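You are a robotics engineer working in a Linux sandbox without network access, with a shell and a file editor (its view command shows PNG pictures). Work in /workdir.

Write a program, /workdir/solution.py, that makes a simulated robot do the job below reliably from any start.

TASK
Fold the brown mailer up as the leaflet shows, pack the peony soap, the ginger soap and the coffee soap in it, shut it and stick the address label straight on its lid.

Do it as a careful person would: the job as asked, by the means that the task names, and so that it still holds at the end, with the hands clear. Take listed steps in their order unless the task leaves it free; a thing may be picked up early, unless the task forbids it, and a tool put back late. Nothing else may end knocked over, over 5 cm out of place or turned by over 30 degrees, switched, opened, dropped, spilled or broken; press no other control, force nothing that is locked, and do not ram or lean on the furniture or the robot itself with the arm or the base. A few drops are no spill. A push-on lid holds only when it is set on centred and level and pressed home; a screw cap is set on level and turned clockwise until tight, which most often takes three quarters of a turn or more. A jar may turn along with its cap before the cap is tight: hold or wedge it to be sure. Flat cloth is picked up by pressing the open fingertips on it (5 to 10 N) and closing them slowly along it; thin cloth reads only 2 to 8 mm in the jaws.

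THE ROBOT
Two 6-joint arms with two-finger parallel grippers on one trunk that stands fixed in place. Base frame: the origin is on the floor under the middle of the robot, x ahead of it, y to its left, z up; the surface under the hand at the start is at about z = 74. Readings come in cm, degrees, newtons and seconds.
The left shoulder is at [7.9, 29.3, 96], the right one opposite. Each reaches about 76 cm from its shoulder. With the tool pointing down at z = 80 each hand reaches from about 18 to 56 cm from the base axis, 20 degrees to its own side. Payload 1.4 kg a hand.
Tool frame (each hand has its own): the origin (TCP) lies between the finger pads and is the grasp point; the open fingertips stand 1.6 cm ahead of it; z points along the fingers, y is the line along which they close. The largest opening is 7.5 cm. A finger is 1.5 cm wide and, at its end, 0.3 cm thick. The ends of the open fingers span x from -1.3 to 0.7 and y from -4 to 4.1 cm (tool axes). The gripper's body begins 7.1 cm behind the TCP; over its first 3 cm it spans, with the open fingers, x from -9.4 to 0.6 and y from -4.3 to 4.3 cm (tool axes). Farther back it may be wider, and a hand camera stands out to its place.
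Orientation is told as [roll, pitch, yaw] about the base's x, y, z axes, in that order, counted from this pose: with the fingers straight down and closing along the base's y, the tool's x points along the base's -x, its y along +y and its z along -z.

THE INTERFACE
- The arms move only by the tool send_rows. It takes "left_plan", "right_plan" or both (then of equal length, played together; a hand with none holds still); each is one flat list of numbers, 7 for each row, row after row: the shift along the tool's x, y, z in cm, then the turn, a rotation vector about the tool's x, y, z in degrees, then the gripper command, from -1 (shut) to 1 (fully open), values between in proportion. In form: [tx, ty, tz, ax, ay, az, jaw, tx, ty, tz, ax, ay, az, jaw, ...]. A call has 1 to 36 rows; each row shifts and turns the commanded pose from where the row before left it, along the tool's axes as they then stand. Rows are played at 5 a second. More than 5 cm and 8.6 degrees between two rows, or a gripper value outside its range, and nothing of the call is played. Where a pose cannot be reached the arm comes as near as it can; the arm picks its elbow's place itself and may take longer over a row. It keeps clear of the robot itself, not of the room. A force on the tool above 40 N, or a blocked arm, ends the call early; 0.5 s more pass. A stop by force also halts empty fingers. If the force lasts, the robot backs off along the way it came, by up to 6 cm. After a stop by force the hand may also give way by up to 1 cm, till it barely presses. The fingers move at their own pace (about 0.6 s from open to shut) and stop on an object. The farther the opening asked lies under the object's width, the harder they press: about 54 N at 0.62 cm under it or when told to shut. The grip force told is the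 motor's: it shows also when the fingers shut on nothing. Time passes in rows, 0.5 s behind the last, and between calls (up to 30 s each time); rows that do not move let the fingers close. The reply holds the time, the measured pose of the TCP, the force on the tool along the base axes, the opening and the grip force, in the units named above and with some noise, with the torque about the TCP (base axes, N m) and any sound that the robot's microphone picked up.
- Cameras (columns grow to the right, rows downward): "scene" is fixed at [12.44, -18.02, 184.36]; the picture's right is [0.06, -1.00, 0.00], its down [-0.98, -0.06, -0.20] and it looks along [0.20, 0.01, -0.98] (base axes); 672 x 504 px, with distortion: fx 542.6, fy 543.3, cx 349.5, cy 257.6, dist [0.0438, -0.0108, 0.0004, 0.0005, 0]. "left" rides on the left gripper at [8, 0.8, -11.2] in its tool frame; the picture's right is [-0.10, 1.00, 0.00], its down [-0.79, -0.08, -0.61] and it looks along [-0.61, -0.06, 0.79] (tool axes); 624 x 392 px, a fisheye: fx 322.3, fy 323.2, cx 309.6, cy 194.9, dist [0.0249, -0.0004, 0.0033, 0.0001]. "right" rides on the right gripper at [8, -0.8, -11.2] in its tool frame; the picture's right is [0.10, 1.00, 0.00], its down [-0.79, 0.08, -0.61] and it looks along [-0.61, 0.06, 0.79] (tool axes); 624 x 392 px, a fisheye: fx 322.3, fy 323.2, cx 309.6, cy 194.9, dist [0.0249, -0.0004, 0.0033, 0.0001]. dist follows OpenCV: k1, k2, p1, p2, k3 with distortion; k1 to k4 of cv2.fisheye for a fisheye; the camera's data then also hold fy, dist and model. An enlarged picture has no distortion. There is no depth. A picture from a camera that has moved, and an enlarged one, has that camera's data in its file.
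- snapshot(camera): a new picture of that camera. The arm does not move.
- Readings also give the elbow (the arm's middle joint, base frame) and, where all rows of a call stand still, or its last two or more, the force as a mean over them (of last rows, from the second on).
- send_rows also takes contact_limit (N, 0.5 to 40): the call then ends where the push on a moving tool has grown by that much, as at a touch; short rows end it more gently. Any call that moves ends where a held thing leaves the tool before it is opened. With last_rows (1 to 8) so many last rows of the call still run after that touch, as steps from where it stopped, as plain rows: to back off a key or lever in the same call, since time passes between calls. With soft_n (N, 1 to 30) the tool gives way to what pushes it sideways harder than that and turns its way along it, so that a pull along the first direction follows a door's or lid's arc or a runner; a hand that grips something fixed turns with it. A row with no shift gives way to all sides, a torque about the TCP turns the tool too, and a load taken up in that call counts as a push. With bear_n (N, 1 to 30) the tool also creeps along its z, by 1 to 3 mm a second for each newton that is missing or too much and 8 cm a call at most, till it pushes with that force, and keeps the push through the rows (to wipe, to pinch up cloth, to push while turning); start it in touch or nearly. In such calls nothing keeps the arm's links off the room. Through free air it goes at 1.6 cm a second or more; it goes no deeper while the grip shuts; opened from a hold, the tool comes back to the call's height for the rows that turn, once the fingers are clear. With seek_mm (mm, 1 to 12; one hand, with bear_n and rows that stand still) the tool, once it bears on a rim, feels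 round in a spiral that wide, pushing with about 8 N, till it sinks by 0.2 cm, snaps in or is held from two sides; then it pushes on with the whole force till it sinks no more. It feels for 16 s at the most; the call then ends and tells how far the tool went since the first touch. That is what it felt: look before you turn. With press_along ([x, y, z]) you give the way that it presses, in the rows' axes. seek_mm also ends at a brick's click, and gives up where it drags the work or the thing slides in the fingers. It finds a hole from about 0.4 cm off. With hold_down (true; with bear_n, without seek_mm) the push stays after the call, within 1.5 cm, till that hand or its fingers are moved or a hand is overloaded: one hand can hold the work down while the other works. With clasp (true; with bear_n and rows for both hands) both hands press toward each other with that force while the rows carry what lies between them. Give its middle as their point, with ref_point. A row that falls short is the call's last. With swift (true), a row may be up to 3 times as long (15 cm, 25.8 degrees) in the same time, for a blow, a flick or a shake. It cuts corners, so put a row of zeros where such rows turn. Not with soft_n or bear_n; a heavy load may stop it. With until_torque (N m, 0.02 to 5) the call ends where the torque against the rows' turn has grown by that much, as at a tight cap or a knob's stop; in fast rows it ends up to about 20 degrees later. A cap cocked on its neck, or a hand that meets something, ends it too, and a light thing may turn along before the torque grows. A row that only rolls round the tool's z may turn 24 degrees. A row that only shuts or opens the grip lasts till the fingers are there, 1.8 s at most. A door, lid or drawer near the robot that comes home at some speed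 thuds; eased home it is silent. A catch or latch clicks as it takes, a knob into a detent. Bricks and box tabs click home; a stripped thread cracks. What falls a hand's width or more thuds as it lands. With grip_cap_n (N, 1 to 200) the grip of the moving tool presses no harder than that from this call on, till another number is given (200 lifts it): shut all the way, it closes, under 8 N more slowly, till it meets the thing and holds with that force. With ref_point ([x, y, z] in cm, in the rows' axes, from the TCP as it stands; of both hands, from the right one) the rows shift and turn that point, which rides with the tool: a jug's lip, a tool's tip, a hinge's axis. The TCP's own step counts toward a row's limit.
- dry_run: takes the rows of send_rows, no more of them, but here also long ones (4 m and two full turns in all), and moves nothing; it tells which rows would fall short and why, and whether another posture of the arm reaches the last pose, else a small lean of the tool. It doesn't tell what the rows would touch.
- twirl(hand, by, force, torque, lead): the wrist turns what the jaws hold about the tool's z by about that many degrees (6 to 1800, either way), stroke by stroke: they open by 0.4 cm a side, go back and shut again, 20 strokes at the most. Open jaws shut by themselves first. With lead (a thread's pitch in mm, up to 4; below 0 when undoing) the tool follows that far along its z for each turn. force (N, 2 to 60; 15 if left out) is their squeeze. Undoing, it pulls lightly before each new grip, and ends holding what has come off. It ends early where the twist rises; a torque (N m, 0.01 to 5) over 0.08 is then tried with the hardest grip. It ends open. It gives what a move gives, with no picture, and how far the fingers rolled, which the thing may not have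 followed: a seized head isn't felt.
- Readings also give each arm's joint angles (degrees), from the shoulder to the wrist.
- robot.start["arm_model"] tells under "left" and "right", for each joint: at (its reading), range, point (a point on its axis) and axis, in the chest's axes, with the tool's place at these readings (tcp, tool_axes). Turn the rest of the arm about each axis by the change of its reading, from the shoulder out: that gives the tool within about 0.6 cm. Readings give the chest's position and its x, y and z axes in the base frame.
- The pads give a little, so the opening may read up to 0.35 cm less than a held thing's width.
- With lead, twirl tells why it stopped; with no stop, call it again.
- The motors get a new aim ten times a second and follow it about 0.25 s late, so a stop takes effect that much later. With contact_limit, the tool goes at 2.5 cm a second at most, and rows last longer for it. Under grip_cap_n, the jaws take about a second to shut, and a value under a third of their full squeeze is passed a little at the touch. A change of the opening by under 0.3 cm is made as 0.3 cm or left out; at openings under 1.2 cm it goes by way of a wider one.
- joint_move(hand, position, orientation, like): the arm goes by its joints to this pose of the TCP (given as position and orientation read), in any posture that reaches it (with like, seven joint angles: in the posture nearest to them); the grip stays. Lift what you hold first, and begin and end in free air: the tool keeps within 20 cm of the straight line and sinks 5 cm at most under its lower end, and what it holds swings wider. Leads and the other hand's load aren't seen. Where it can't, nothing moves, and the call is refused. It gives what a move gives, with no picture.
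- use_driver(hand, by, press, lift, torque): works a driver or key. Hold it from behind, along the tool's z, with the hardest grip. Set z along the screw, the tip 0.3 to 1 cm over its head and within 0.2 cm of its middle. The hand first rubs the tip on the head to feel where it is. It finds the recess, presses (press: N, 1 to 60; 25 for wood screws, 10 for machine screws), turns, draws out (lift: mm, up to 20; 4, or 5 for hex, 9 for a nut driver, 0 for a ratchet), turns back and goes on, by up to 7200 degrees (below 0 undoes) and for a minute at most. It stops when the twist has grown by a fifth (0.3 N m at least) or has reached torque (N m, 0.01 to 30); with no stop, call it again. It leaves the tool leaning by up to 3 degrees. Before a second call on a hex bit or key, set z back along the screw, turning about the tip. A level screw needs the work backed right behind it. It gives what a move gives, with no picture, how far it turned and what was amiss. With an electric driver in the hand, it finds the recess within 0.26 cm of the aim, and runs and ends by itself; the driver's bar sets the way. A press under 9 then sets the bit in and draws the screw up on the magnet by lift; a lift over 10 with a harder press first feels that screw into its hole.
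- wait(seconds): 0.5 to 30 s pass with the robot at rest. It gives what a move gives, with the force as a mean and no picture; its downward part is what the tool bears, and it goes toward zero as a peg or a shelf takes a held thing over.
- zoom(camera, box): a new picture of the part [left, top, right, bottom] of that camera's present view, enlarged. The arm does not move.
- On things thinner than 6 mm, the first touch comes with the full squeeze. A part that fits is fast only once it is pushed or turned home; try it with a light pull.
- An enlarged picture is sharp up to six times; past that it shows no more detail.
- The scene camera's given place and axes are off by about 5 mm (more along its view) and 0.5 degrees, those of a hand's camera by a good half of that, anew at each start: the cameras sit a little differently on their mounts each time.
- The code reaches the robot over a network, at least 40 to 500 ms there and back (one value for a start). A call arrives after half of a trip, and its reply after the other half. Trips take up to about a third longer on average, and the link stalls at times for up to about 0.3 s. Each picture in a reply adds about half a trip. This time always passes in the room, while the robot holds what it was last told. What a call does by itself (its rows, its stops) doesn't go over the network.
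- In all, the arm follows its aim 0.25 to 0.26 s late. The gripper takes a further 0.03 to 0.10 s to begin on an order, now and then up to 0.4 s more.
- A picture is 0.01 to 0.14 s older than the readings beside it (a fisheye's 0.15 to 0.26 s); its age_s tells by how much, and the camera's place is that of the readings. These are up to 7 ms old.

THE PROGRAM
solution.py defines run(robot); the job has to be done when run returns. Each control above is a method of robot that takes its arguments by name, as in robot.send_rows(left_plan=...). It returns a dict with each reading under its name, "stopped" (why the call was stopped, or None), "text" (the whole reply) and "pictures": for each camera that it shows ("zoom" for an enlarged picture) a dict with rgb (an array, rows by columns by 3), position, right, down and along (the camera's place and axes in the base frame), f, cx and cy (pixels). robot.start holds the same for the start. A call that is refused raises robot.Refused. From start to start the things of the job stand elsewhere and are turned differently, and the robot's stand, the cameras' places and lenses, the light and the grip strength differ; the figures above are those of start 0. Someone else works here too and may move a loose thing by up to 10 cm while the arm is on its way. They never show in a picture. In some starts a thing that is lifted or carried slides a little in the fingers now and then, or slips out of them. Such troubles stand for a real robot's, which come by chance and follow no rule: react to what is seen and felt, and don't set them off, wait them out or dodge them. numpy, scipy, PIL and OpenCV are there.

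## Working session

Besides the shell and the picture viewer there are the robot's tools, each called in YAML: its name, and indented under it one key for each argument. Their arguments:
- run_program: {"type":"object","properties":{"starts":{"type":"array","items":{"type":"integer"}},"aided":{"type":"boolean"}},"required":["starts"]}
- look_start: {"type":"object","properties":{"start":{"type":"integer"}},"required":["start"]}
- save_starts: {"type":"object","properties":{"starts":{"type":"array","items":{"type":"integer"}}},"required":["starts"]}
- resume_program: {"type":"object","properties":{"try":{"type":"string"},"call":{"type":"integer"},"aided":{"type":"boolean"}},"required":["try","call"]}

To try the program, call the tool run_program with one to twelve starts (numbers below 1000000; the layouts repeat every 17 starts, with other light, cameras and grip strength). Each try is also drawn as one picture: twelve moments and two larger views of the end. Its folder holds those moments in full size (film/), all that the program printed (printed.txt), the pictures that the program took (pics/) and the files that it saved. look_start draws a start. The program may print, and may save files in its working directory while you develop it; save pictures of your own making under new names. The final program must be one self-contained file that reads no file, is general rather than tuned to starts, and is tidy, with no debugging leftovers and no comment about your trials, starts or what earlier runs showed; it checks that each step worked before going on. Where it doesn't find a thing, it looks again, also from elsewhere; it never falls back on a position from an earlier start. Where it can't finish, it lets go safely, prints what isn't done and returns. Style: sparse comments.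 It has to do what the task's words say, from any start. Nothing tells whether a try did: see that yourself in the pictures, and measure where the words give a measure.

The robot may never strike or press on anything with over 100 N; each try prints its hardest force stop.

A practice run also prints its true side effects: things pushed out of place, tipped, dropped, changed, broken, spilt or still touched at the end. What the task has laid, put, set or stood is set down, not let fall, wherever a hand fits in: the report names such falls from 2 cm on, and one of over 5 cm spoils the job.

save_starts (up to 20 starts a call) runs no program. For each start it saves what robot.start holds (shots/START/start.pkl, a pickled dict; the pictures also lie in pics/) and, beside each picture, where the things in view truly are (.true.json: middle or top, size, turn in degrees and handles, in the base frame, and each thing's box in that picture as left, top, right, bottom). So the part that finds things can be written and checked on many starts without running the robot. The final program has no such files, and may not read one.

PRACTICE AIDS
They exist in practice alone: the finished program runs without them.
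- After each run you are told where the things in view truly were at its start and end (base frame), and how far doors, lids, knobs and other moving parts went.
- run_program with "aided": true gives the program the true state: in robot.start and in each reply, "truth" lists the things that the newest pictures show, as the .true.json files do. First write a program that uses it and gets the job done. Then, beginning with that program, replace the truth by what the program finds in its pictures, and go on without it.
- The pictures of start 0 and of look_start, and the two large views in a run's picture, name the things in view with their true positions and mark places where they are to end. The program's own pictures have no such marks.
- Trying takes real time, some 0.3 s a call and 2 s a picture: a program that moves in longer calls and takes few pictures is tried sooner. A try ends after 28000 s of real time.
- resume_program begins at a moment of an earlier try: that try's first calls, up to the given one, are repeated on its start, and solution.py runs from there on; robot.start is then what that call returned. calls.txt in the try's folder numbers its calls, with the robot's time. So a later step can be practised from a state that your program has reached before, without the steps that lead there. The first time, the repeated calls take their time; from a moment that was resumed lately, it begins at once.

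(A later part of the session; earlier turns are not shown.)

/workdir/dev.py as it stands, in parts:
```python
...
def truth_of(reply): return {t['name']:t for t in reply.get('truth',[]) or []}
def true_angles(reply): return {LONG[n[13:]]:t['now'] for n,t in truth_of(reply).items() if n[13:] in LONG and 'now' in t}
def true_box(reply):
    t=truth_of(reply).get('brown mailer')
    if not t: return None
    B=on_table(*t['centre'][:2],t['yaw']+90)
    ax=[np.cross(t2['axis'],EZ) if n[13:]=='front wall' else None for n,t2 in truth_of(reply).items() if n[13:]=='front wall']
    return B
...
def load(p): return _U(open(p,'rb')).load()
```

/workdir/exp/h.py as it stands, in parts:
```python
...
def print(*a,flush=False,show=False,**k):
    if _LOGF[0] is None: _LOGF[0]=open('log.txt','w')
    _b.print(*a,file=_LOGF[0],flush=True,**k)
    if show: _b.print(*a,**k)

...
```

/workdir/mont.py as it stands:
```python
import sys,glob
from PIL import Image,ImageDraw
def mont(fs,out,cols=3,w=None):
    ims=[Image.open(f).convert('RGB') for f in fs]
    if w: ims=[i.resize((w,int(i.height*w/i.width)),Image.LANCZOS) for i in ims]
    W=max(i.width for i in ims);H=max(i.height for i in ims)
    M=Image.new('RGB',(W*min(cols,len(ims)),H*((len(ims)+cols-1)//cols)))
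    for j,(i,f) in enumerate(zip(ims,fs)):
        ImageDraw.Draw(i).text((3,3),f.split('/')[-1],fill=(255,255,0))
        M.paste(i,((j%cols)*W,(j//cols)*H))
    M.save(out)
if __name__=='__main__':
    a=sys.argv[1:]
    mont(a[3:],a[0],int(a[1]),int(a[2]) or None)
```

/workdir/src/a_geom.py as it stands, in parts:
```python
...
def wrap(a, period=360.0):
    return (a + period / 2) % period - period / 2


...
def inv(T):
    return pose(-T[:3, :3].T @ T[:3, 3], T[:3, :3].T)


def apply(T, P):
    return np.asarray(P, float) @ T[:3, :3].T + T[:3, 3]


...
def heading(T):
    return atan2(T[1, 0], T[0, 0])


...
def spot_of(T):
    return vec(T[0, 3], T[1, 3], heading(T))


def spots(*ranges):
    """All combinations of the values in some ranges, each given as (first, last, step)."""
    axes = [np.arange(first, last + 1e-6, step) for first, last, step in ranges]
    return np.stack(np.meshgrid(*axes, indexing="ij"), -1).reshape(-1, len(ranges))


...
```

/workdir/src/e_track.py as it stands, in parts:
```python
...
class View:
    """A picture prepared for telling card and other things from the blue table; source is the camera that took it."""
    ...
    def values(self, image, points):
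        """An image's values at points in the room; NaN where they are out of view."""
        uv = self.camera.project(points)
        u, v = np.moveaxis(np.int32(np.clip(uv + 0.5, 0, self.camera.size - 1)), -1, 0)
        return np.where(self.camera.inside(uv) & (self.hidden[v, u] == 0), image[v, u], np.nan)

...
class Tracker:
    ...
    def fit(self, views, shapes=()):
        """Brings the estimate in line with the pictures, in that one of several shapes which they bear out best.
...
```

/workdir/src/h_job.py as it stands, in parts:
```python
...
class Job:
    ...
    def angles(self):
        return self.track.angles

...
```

```bash
cd /workdir; ls runs/085_start1 runs/085_start1/film runs/085_start1/pics | head -80; tail -32 runs/085_start1/log.txt | cut -c1-330
```

```text
runs/085_start1:
calls.txt
ck_319.npy
ck_319.pkl
ck_327.npy
ck_327.pkl
ck_344.npy
ck_344.pkl
film
film.png
log.pkl
log.txt
look_289.pkl
look_291.pkl
look_321.pkl
look_327.pkl
look_344.pkl
pics
printed.txt
solution.py

runs/085_start1/film:
00_552s.png
01_552s.png
02_585s.png
03_585s.png
04_616s.png
05_616s.png
06_650s.png
07_650s.png
08_686s.png
09_686s.png
10_686s.png
11_686s.png

runs/085_start1/pics:
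324_left.json
324_left.png
331_left.json
331_left.png
332_right.json
332_right.png
333_left.json
333_left.png
334_right.json
334_right.png
366_left.json
366_left.png
373_left.json
373_left.png
390_left.json
390_left.png
391_right.json
391_right.png
swept l[ 4.9 6.4 14.4] e[-0.4 0. 0.4][-1. 1. -1.] x[ 1. -1. -9.] w0.6 g47 r[ 6. 6.7 13.4] e[-0.3 0.3 0.1][-0. -0. -0.] x[ 2. -2. -1.] w0.7 g41 M[-0. -0.5] -0 rw172 
turned l[ 4. 0.6 18.3] e[-0.1 0.1 -0.5][ 0. 1. -0.] x[-6. 4. -1.] w0.2 g55 M[ 0.2 -0.1] -2 lt86 lw104 L2 T76 
== call 319 t639 tuck
  look321 [102 138] [38.2 -2.4 -0.7] [ 0.9  0.4 -1.3] rt90/85 T44/37 ri90/94
start l[ 4.9 1. 22.3] e[ 0.1 -0. 0.2][-0. -0. 0.] x[ 1. -2. -2.] w3.8 M[0.9 0.5] -2 T37 
t68 l[ 2.9 1.1 20.1] e[0.4 0.1 0.2][ 0. -1. 0.] x[-2. 1. -2.] w5.1 r[ 6.8 5.9 13.1] e[-0.2 0.1 -0.1][-1. -0. -0.] x[ 2. -1. -5.] w0.7 g40 M[0.9 0.5] -2 T68 
t92 l[ 2.5 1.1 17.7] e[ 0.6 0.1 -0.6][ 1. -1. -0.] x[-1. 1. -4.] w5.7 r[ 6.7 6. 13.2] e[-0.3 0.2 -0. ][-1. -1. -1.] x[ 0. -1. -5.] w0.7 g40 M[0.9 0.5] -1 T103 
t116 l[ 2.7 1.3 17.1] e[0.8 0.3 0.2][ 1. -2. 0.] x[-1. -1. -6.] w3.6 g8 r[ 6.6 5.9 13.2] e[-0.4 0.1 -0. ][-1. -1. -1.] x[ 1. -2. -5.] w0.7 g40 M[0.9 0.6] -2 T115 
  look327 [31 62] [38.3 -2.3 -0.8] [ 0.8  0.4 -2.2] L-1/3 rt90/85 ri90/94 lt90/86
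== call 327 t650 corner
  !! 328 |stopped in row 3 (left hand): the held thing left the tool; the commanded pose is now the measured one
corner l[ 1.1 1.3 16.3] e[-0.8 0.4 -0.5][ 1. 1. -0.] x[ 0. 0. -6.] w3.5 g2 M[0.8 0.4] -2 B91 li93 L12 rw105 
  !! 331 |stopped in row 7 (left hand): the held thing left the tool; the commanded pose is now the measured one
stop r[9.3 1.4 3.7] e[ 0.4 0.3 -0.1][-0. -1. 0.] x[-1. -1. -0.] w5.0 M[0.9 0.4] -2 L30 
low44 l[-3. 1.6 11.8] e[ 0.6 0.6 -0.1][ 1. -0. 1.] x[ 5. -4. -8.] w3.9 g6 r[6.5 1.8 4.5] e[ 0.1 0.3 -0. ][ 0. -0. 0.] x[-5. -1. -1.] w5.0 M[0.8 0.4] -2 L46 
low56 l[-3.9 1.7 9.8] e[ 0.5 0.7 -0. ][ 1. -0. 1.] x[ 7. -4. -8.] w3.9 g5 r[6.3 1.8 4.5] e[-0.1 0.3 -0. ][0. 0. 0.] x[-5. -1. -1.] w5.0 M[0.8 0.5] -2 L57 
  !! 336 |stopped in row 3 (left hand): the held thing left the tool; the commanded pose is now the measured one
low66 l[-4.4 1.7 7.6] e[ 0.3 0.7 -0.3][ 2. -1. 1.] x[ 7. -2. -5.] w3.8 g2 r[6.2 1.9 4.4] e[-0.2 0.4 -0.1][0. 0. 0.] x[-6. -1. -1.] w5.0 M[0.7 0.5] -2 L69 rw103 
opened l[-0.4 1.7 9.6] e[1.4 0.7 0. ][ 1. -2. 2.] x[-4. 1. -2.] w6.9 M[-0.6 0.7] -0 L64 T104 
pressed l[-1.8 1.9 7.3] e[0.5 0.9 0.6][ 1. -1. 2.] x[ 5. -7. -21.] w7.2 M[-0.8 0.8] 1 L79 T98 
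  look344 [241 656] [37.3 -1.7  0.3] [ 0.2  0.2 -0.3] lt90/86 rt90/85 lw100/103 li90/94 rw100/103 L82/79 T87/98
seek 0.48 0.48 M[0.2 0.2] -0  
== call 344 t686 NOT DONE
Traceback (most recent call last):
  File "solution.py", line 2540, in run
    work(job,tasks)
    ~~~~^^^^^^^^^^^
  File "solution.py", line 2395, in work
    raise Failed(task.trouble)
<run_path>.Failed: the lid is not shut

<run_path>.Failed: the lid is not shut
```

View /workdir/runs/085_start1/film.png

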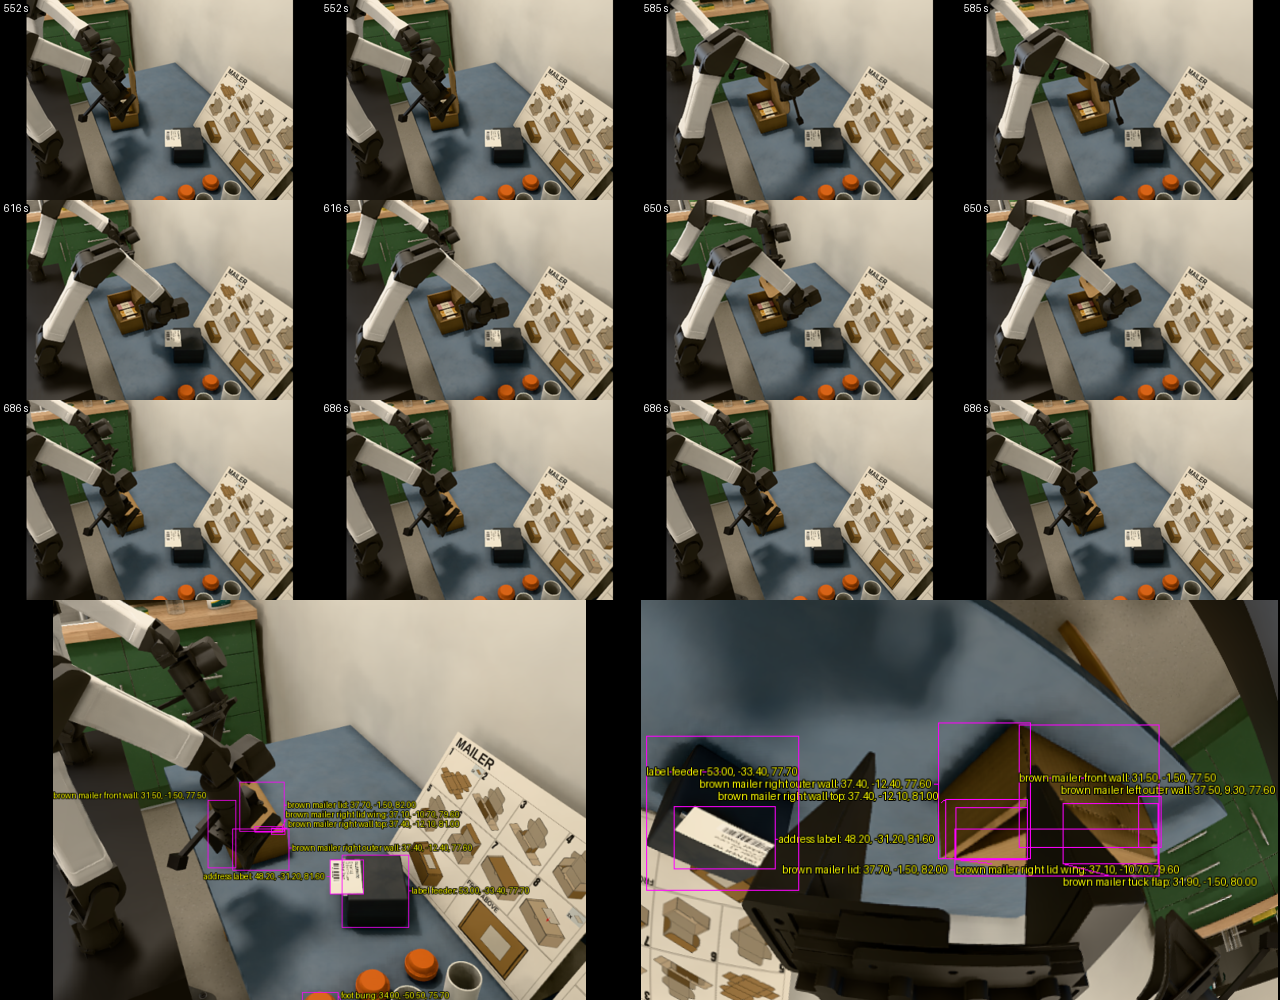

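```bash
cd /workdir; python3 mont.py /tmp/m.png 2 624 runs/085_start1/pics/390_left.png runs/085_start1/pics/391_right.png
```

```text
(no output)
```

View /tmp/m.png

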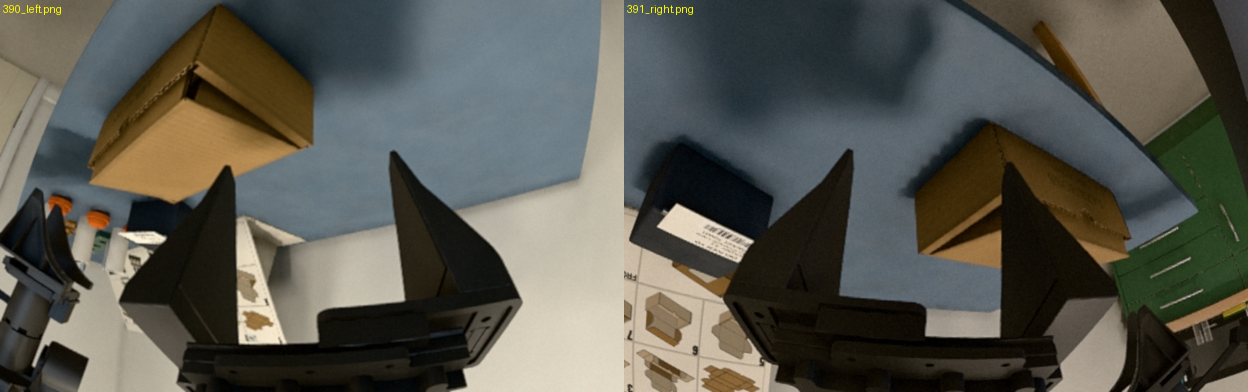

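```bash
cd /workdir; cat off.py; cat > /tmp/t.py <<'E'
exec(open('/workdir/off.py').read())
import glob,builtins
for f in sorted(glob.glob('runs/085_start1/look_*.pkl'))+sorted(glob.glob('runs/074_start1/look_2[67]*.pkl')):
    d=load(f);r={'truth':d['truth']};B=true_box(r);t=truth_of(r)
    if B is None: continue
    builtins.print(f,[(n[:6],apply(inv(B),x['centre']).round(1),round(wrap(x['yaw']-heading(B),180))) for n,x in t.items() if 'soap' in n])
E
python3 /tmp/t.py; head -14 runs/085_start1/log.txt | cut -c1-300
```

```text
import glob,pickle
for _f in sorted(glob.glob('/workdir/src/[a-y]_*.py'))+['/workdir/dev.py']: exec(compile(open(_f).read(),_f,'exec'))
class FakeRobot:
    def __init__(s,i): s.start=pickle.load(open(f'/workdir/shots/{i}/start.pkl','rb'))
runs/085_start1/look_289.pkl [('peony ', array([1. , 5.8, 1.3]), 0), ('ginger', array([0.9, 0.3, 1.3]), 0), ('coffee', array([ 0.7, -5.6,  1.3]), -1)]
runs/085_start1/look_291.pkl [('peony ', array([1. , 5.8, 1.3]), 0), ('ginger', array([0.9, 0.3, 1.3]), 0), ('coffee', array([ 0.7, -5.6,  1.3]), -1)]
runs/085_start1/look_321.pkl [('peony ', array([1.1, 5.8, 1.3]), 0), ('ginger', array([1. , 0.3, 1.3]), 0), ('coffee', array([ 0.7, -5.6,  1.3]), -1)]
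runs/085_start1/look_327.pkl [('peony ', array([1. , 5.9, 1.3]), 1), ('ginger', array([1. , 0.3, 1.3]), 1), ('coffee', array([ 0.8, -5.6,  1.3]), 0)]
runs/085_start1/look_344.pkl [('peony ', array([1.1, 5.9, 1.3]), -1), ('ginger', array([1. , 0.3, 1.3]), 0), ('coffee', array([ 0.8, -5.6,  1.3]), 0)]
runs/074_start1/look_265.pkl [('peony ', array([1. , 5.8, 1.3]), 0), ('ginger', array([1. , 0.3, 1.3]), 0), ('coffee', array([23. , 29.6,  1. ]), -14)]
runs/074_start1/look_274.pkl [('peony ', array([1. , 5.8, 1.3]), 0), ('ginger', array([1. , 0.3, 1.3]), 0), ('coffee', array([ 0.8, -5.1,  9.4]), 0)]
resumed from /workdir/runs/074_start1/ck_281.npy 0.0
plan [[39.0, -2.0, 0.0]] M[0.1 0.2] -1 F89 li91 lt88 rfe90 ri93 ro90 rt86 
wall l[ 2.6 10.7 2.8] e[0.1 0. 0.2][-0. 0. -0.] x[ 1. -0. 0.] w0.9 g54 M[0.2 0.4] -1 B89 lbe90 lfe90 lo90 
  look289 [451 653] [38.9 -1.9 -0.6] [ 0.1  0.1 -0.4] rt90/86 ri90/93 li90/92
seek 1.64 1.64 M[0.1 0.1] -0  
plan M[0.1 0.1] -0  
* the lid is not shut way 0 ease 10 at [38.89 -1.93 -0.59] M[0.1 0.1] -0  
  look291 [464 653] [38.9 -1.9 -0.6] [ 0.1  0.1 -0.4] rt90/86 ri90/93 li90/92
seek 1.64 1.64 M[0.1 0.1] -0  
turned l[ 3.7 10.9 13.3] e[-0.2 0.2 0.1][-0. 1. 2.] x[ 7. -4. -6.] w0.2 g54 r[ 6. 8.1 13.9] e[ 0.2 -0. -0.2][0. 0. 0.] x[ 0. 0. -7.] w0.2 g54 M[0.1 0.3] -1 lw66 
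start l[ 3.3 12. 14. ] e[-0. -0.1 0. ][-0. 0. 0.] x[ 0. -0. -1.] w3.9 r[ 5.7 8.1 13.9] e[ 0.1 -0. -0.2][0. 0. 0.] x[ 0. 0. -7.] w0.2 g55 M[0.1 0.2] -0 lw64 
swept l[ 5. 6.8 14.6] e[-0.4 0.5 0.5][-0. 1. 0.] x[ 2. -3. -3.] w0.6 g47 r[ 5.7 8.2 13.8] e[ 0.1 0.1 -0.2][ 0. -0. -0.] x[-0. 0. -7.] w0.2 g53 M[-0. 0.1] -0 lw172 
turned l[ 5.4 6.4 14.4] e[-0.4 0. 0.4][-1. 0. -1.] x[ 2. -1. -9.] w0.6 g46 r[ 4.2 11.1 13.3] e[0.2 0.4 0.2][-0. -0. 3.] x[-0. -1. -0.] w0.2 g54 M[ 0.1 -0.5] 1 rw67 
start l[ 5.1 6.4 14.4] e[-0.3 0. 0.4][-0. 0. -1.] x[ 2. -1. -9.] w0.6 g47 r[ 7.4 12.2 13.2] e[-0.1 0.1 -0.1][0. 0. 0.] x[ 1. -1. 0.] w3.9 M[ 0.1 -0.5] 1 rw65 
```

```bash
cd /workdir; ls runs/*/look_*.pkl | awk -F/ '{print $2}' | uniq -c | tail -32; cat > /tmp/t.py <<'E'
exec(open('/workdir/off.py').read())
import glob,builtins,time
P=builtins.print
def refit(f,shapes):
    d=load(f);T=d['track'];views=[View(s,p,T.arms) for s,p in d['raw'].items()]
    t0=time.time();T.fit(views,shapes);r={'truth':d['truth']};ta=true_angles(r)
    o=np.argsort(T.scores)[::-1][:4]
    P(f,'true',ta.get('lid'),ta.get('tuck'),'est %.0f %.0f'%(T.angles['lid'],T.angles['tuck']),[(shapes[k]['lid'],shapes[k]['tuck'],round(T.scores[k])) for k in o],'%.1fs'%(time.time()-t0),(spot_of(true_box(r))-spot_of(T.place)).round(1))
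shapes=[{"lid":a,"tuck":float(np.interp(a,(62,79,91),(106,98,88)))} for a in range(91,61,-3)]+[{"lid":a,"tuck":t} for a in range(0,72,4) for t in (30,45,60)]
for f in sorted(glob.glob('runs/0[6-8]*/look_*.pkl')):
    try: d=load(f)
    except Exception as e: continue
    ta=true_angles({'truth':d['truth']})
    if ta.get('lid',0)>25 and len(d['raw'])==2: refit(f,shapes)
E
python3 /tmp/t.py
```

```text
     10 039_start10
     14 040_start10
     12 044_start10
     14 045_start10
      4 047_start10
      4 048_start10
      6 049_start10
      5 059_start10
      1 060_start10
      1 061_start10
      1 062_start10
      2 063_start10
      1 065_start10
      1 066_start10
      1 070_start10
      1 072_start10
     18 074_start0
     39 074_start1
     33 074_start10
     30 074_start4
      1 076_start4
      1 077_start1
      1 078_start4
      1 079_start4
      1 080_start4
      4 081_start1
      1 082_start1
      4 084_start1
      4 084_start3
      4 084_start6
      4 084_start7
      5 085_start1Traceback (most recent call last):
  File "/tmp/t.py", line 14, in <module>
    if ta.get('lid',0)>25 and len(d['raw'])==2: refit(f,shapes)
                                                ~~~~~^^^^^^^^^^
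  File "/tmp/t.py", line 5, in refit
    d=load(f);T=d['track'];views=[View(s,p,T.arms) for s,p in d['raw'].items()]
                                  ~~~~^^^^^^^^^^^^
  File "/workdir/src/e_track.py", line 14, in __init__
    self.q = arms[source].kin.solve(self.given @ inv(arms[source].eye))[0] if source in HANDS else None
             ~~~~~~~~~~~~~~~~~~~~~~^^^^^^^^^^^^^^^^^^^^^^^^^^^^^^^^^^^^
  File "/workdir/src/c_robot.py", line 60, in solve
    return middle + wrap(self.sign * (angles - self.zero) - middle), slack
                         ^^^^^^^^^
AttributeError: 'Kinematics' object has no attribute 'sign'
```

```bash
cd /workdir; sed -i "s#runs/0\[6-8\]\*/look_\*.pkl#runs/0[7-8]*/look_*.pkl#; s#if ta.get('lid',0)>25 and len(d\['raw'\])==2: refit(f,shapes)#if ta.get('lid',0)>25 and hasattr(d['track'].arms['left'].kin,'sign'): refit(f,shapes)#" /tmp/t.py; python3 /tmp/t.py
```

```text
runs/074_start1/look_335.pkl true 44.1 0.7 est 47 30 [(48, 30, 186), (44, 30, 163), (48, 45, 160), (48, 60, 154)] 1.5s [ 0.2  0.4 -0.6]
runs/081_start1/look_347.pkl true 46.5 30.5 est 49 45 [(48, 45, 64), (76, 99.41176470588235, 62), (52, 30, 61), (48, 60, 61)] 0.8s [ 0.3  0.3 -0.2]
runs/085_start1/look_344.pkl true 79.0 98.3 est 81 88 [(82, 95.5, 126), (91, 88.0, 107), (88, 90.5, 103), (85, 93.0, 100)] 2.1s [ 0.2  0.2 -0.3]
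```

```bash
cd /workdir; grep -h "^seek" runs/074_start*/log.txt | awk '{print $3}' | sort -n | head -12 | tr '\n' ' '; grep -n -B3 "^bands" runs/074_start1/log.txt | cut -c1-150; cat > /tmp/t.py <<'E'
exec(open('/workdir/off.py').read())
import glob,builtins,time
P=builtins.print
ims=[]
for f in sorted(glob.glob('runs/074_start1/look_2[4-8]*.pkl')):
    d=load(f)
    if list(d['raw'])!=['left']: continue
    T=d['track'];v=View('left',d['raw']['left'],T.arms);T.fit([v])
    rgb = cv2.GaussianBlur(v.camera.rgb.astype(np.float32), (0, 0), 1.5) + 15
    out=[]
    for y in (5.75,0,-5.75):
        cells=spots((-1.5,1.5,0.3),(-1.8,1.8,0.3),(2.28,2.28,1))+(0.8,y,0)
        x=v.values(np.log(rgb[...,0]/rgb[...,1]),apply(T.place,cells))
        out.append((round(np.mean(np.isfinite(x)),2),round(np.sum(x<0.14)/max(1,np.isfinite(x).sum()),2)))
    P(f,out);ims.append(v.camera.rgb)
cv2.imwrite('/tmp/m.png',np.hstack(ims[-3:])[...,::-1])
E
python3 /tmp/t.py
```

```text
runs/074_start1/look_248.pkl [(np.float64(1.0), np.float64(0.97)), (np.float64(1.0), np.float64(0.0)), (np.float64(1.0), np.float64(0.0))]
runs/074_start1/look_265.pkl [(np.float64(1.0), np.float64(0.95)), (np.float64(1.0), np.float64(0.74)), (np.float64(1.0), np.float64(0.0))]
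runs/074_start1/look_281.pkl [(np.float64(1.0), np.float64(0.95)), (np.float64(1.0), np.float64(0.76)), (np.float64(1.0), np.float64(0.81))]grep: runs/074_start*/log.txt: No such file or directory
grep: runs/074_start1/log.txt: No such file or directory
```

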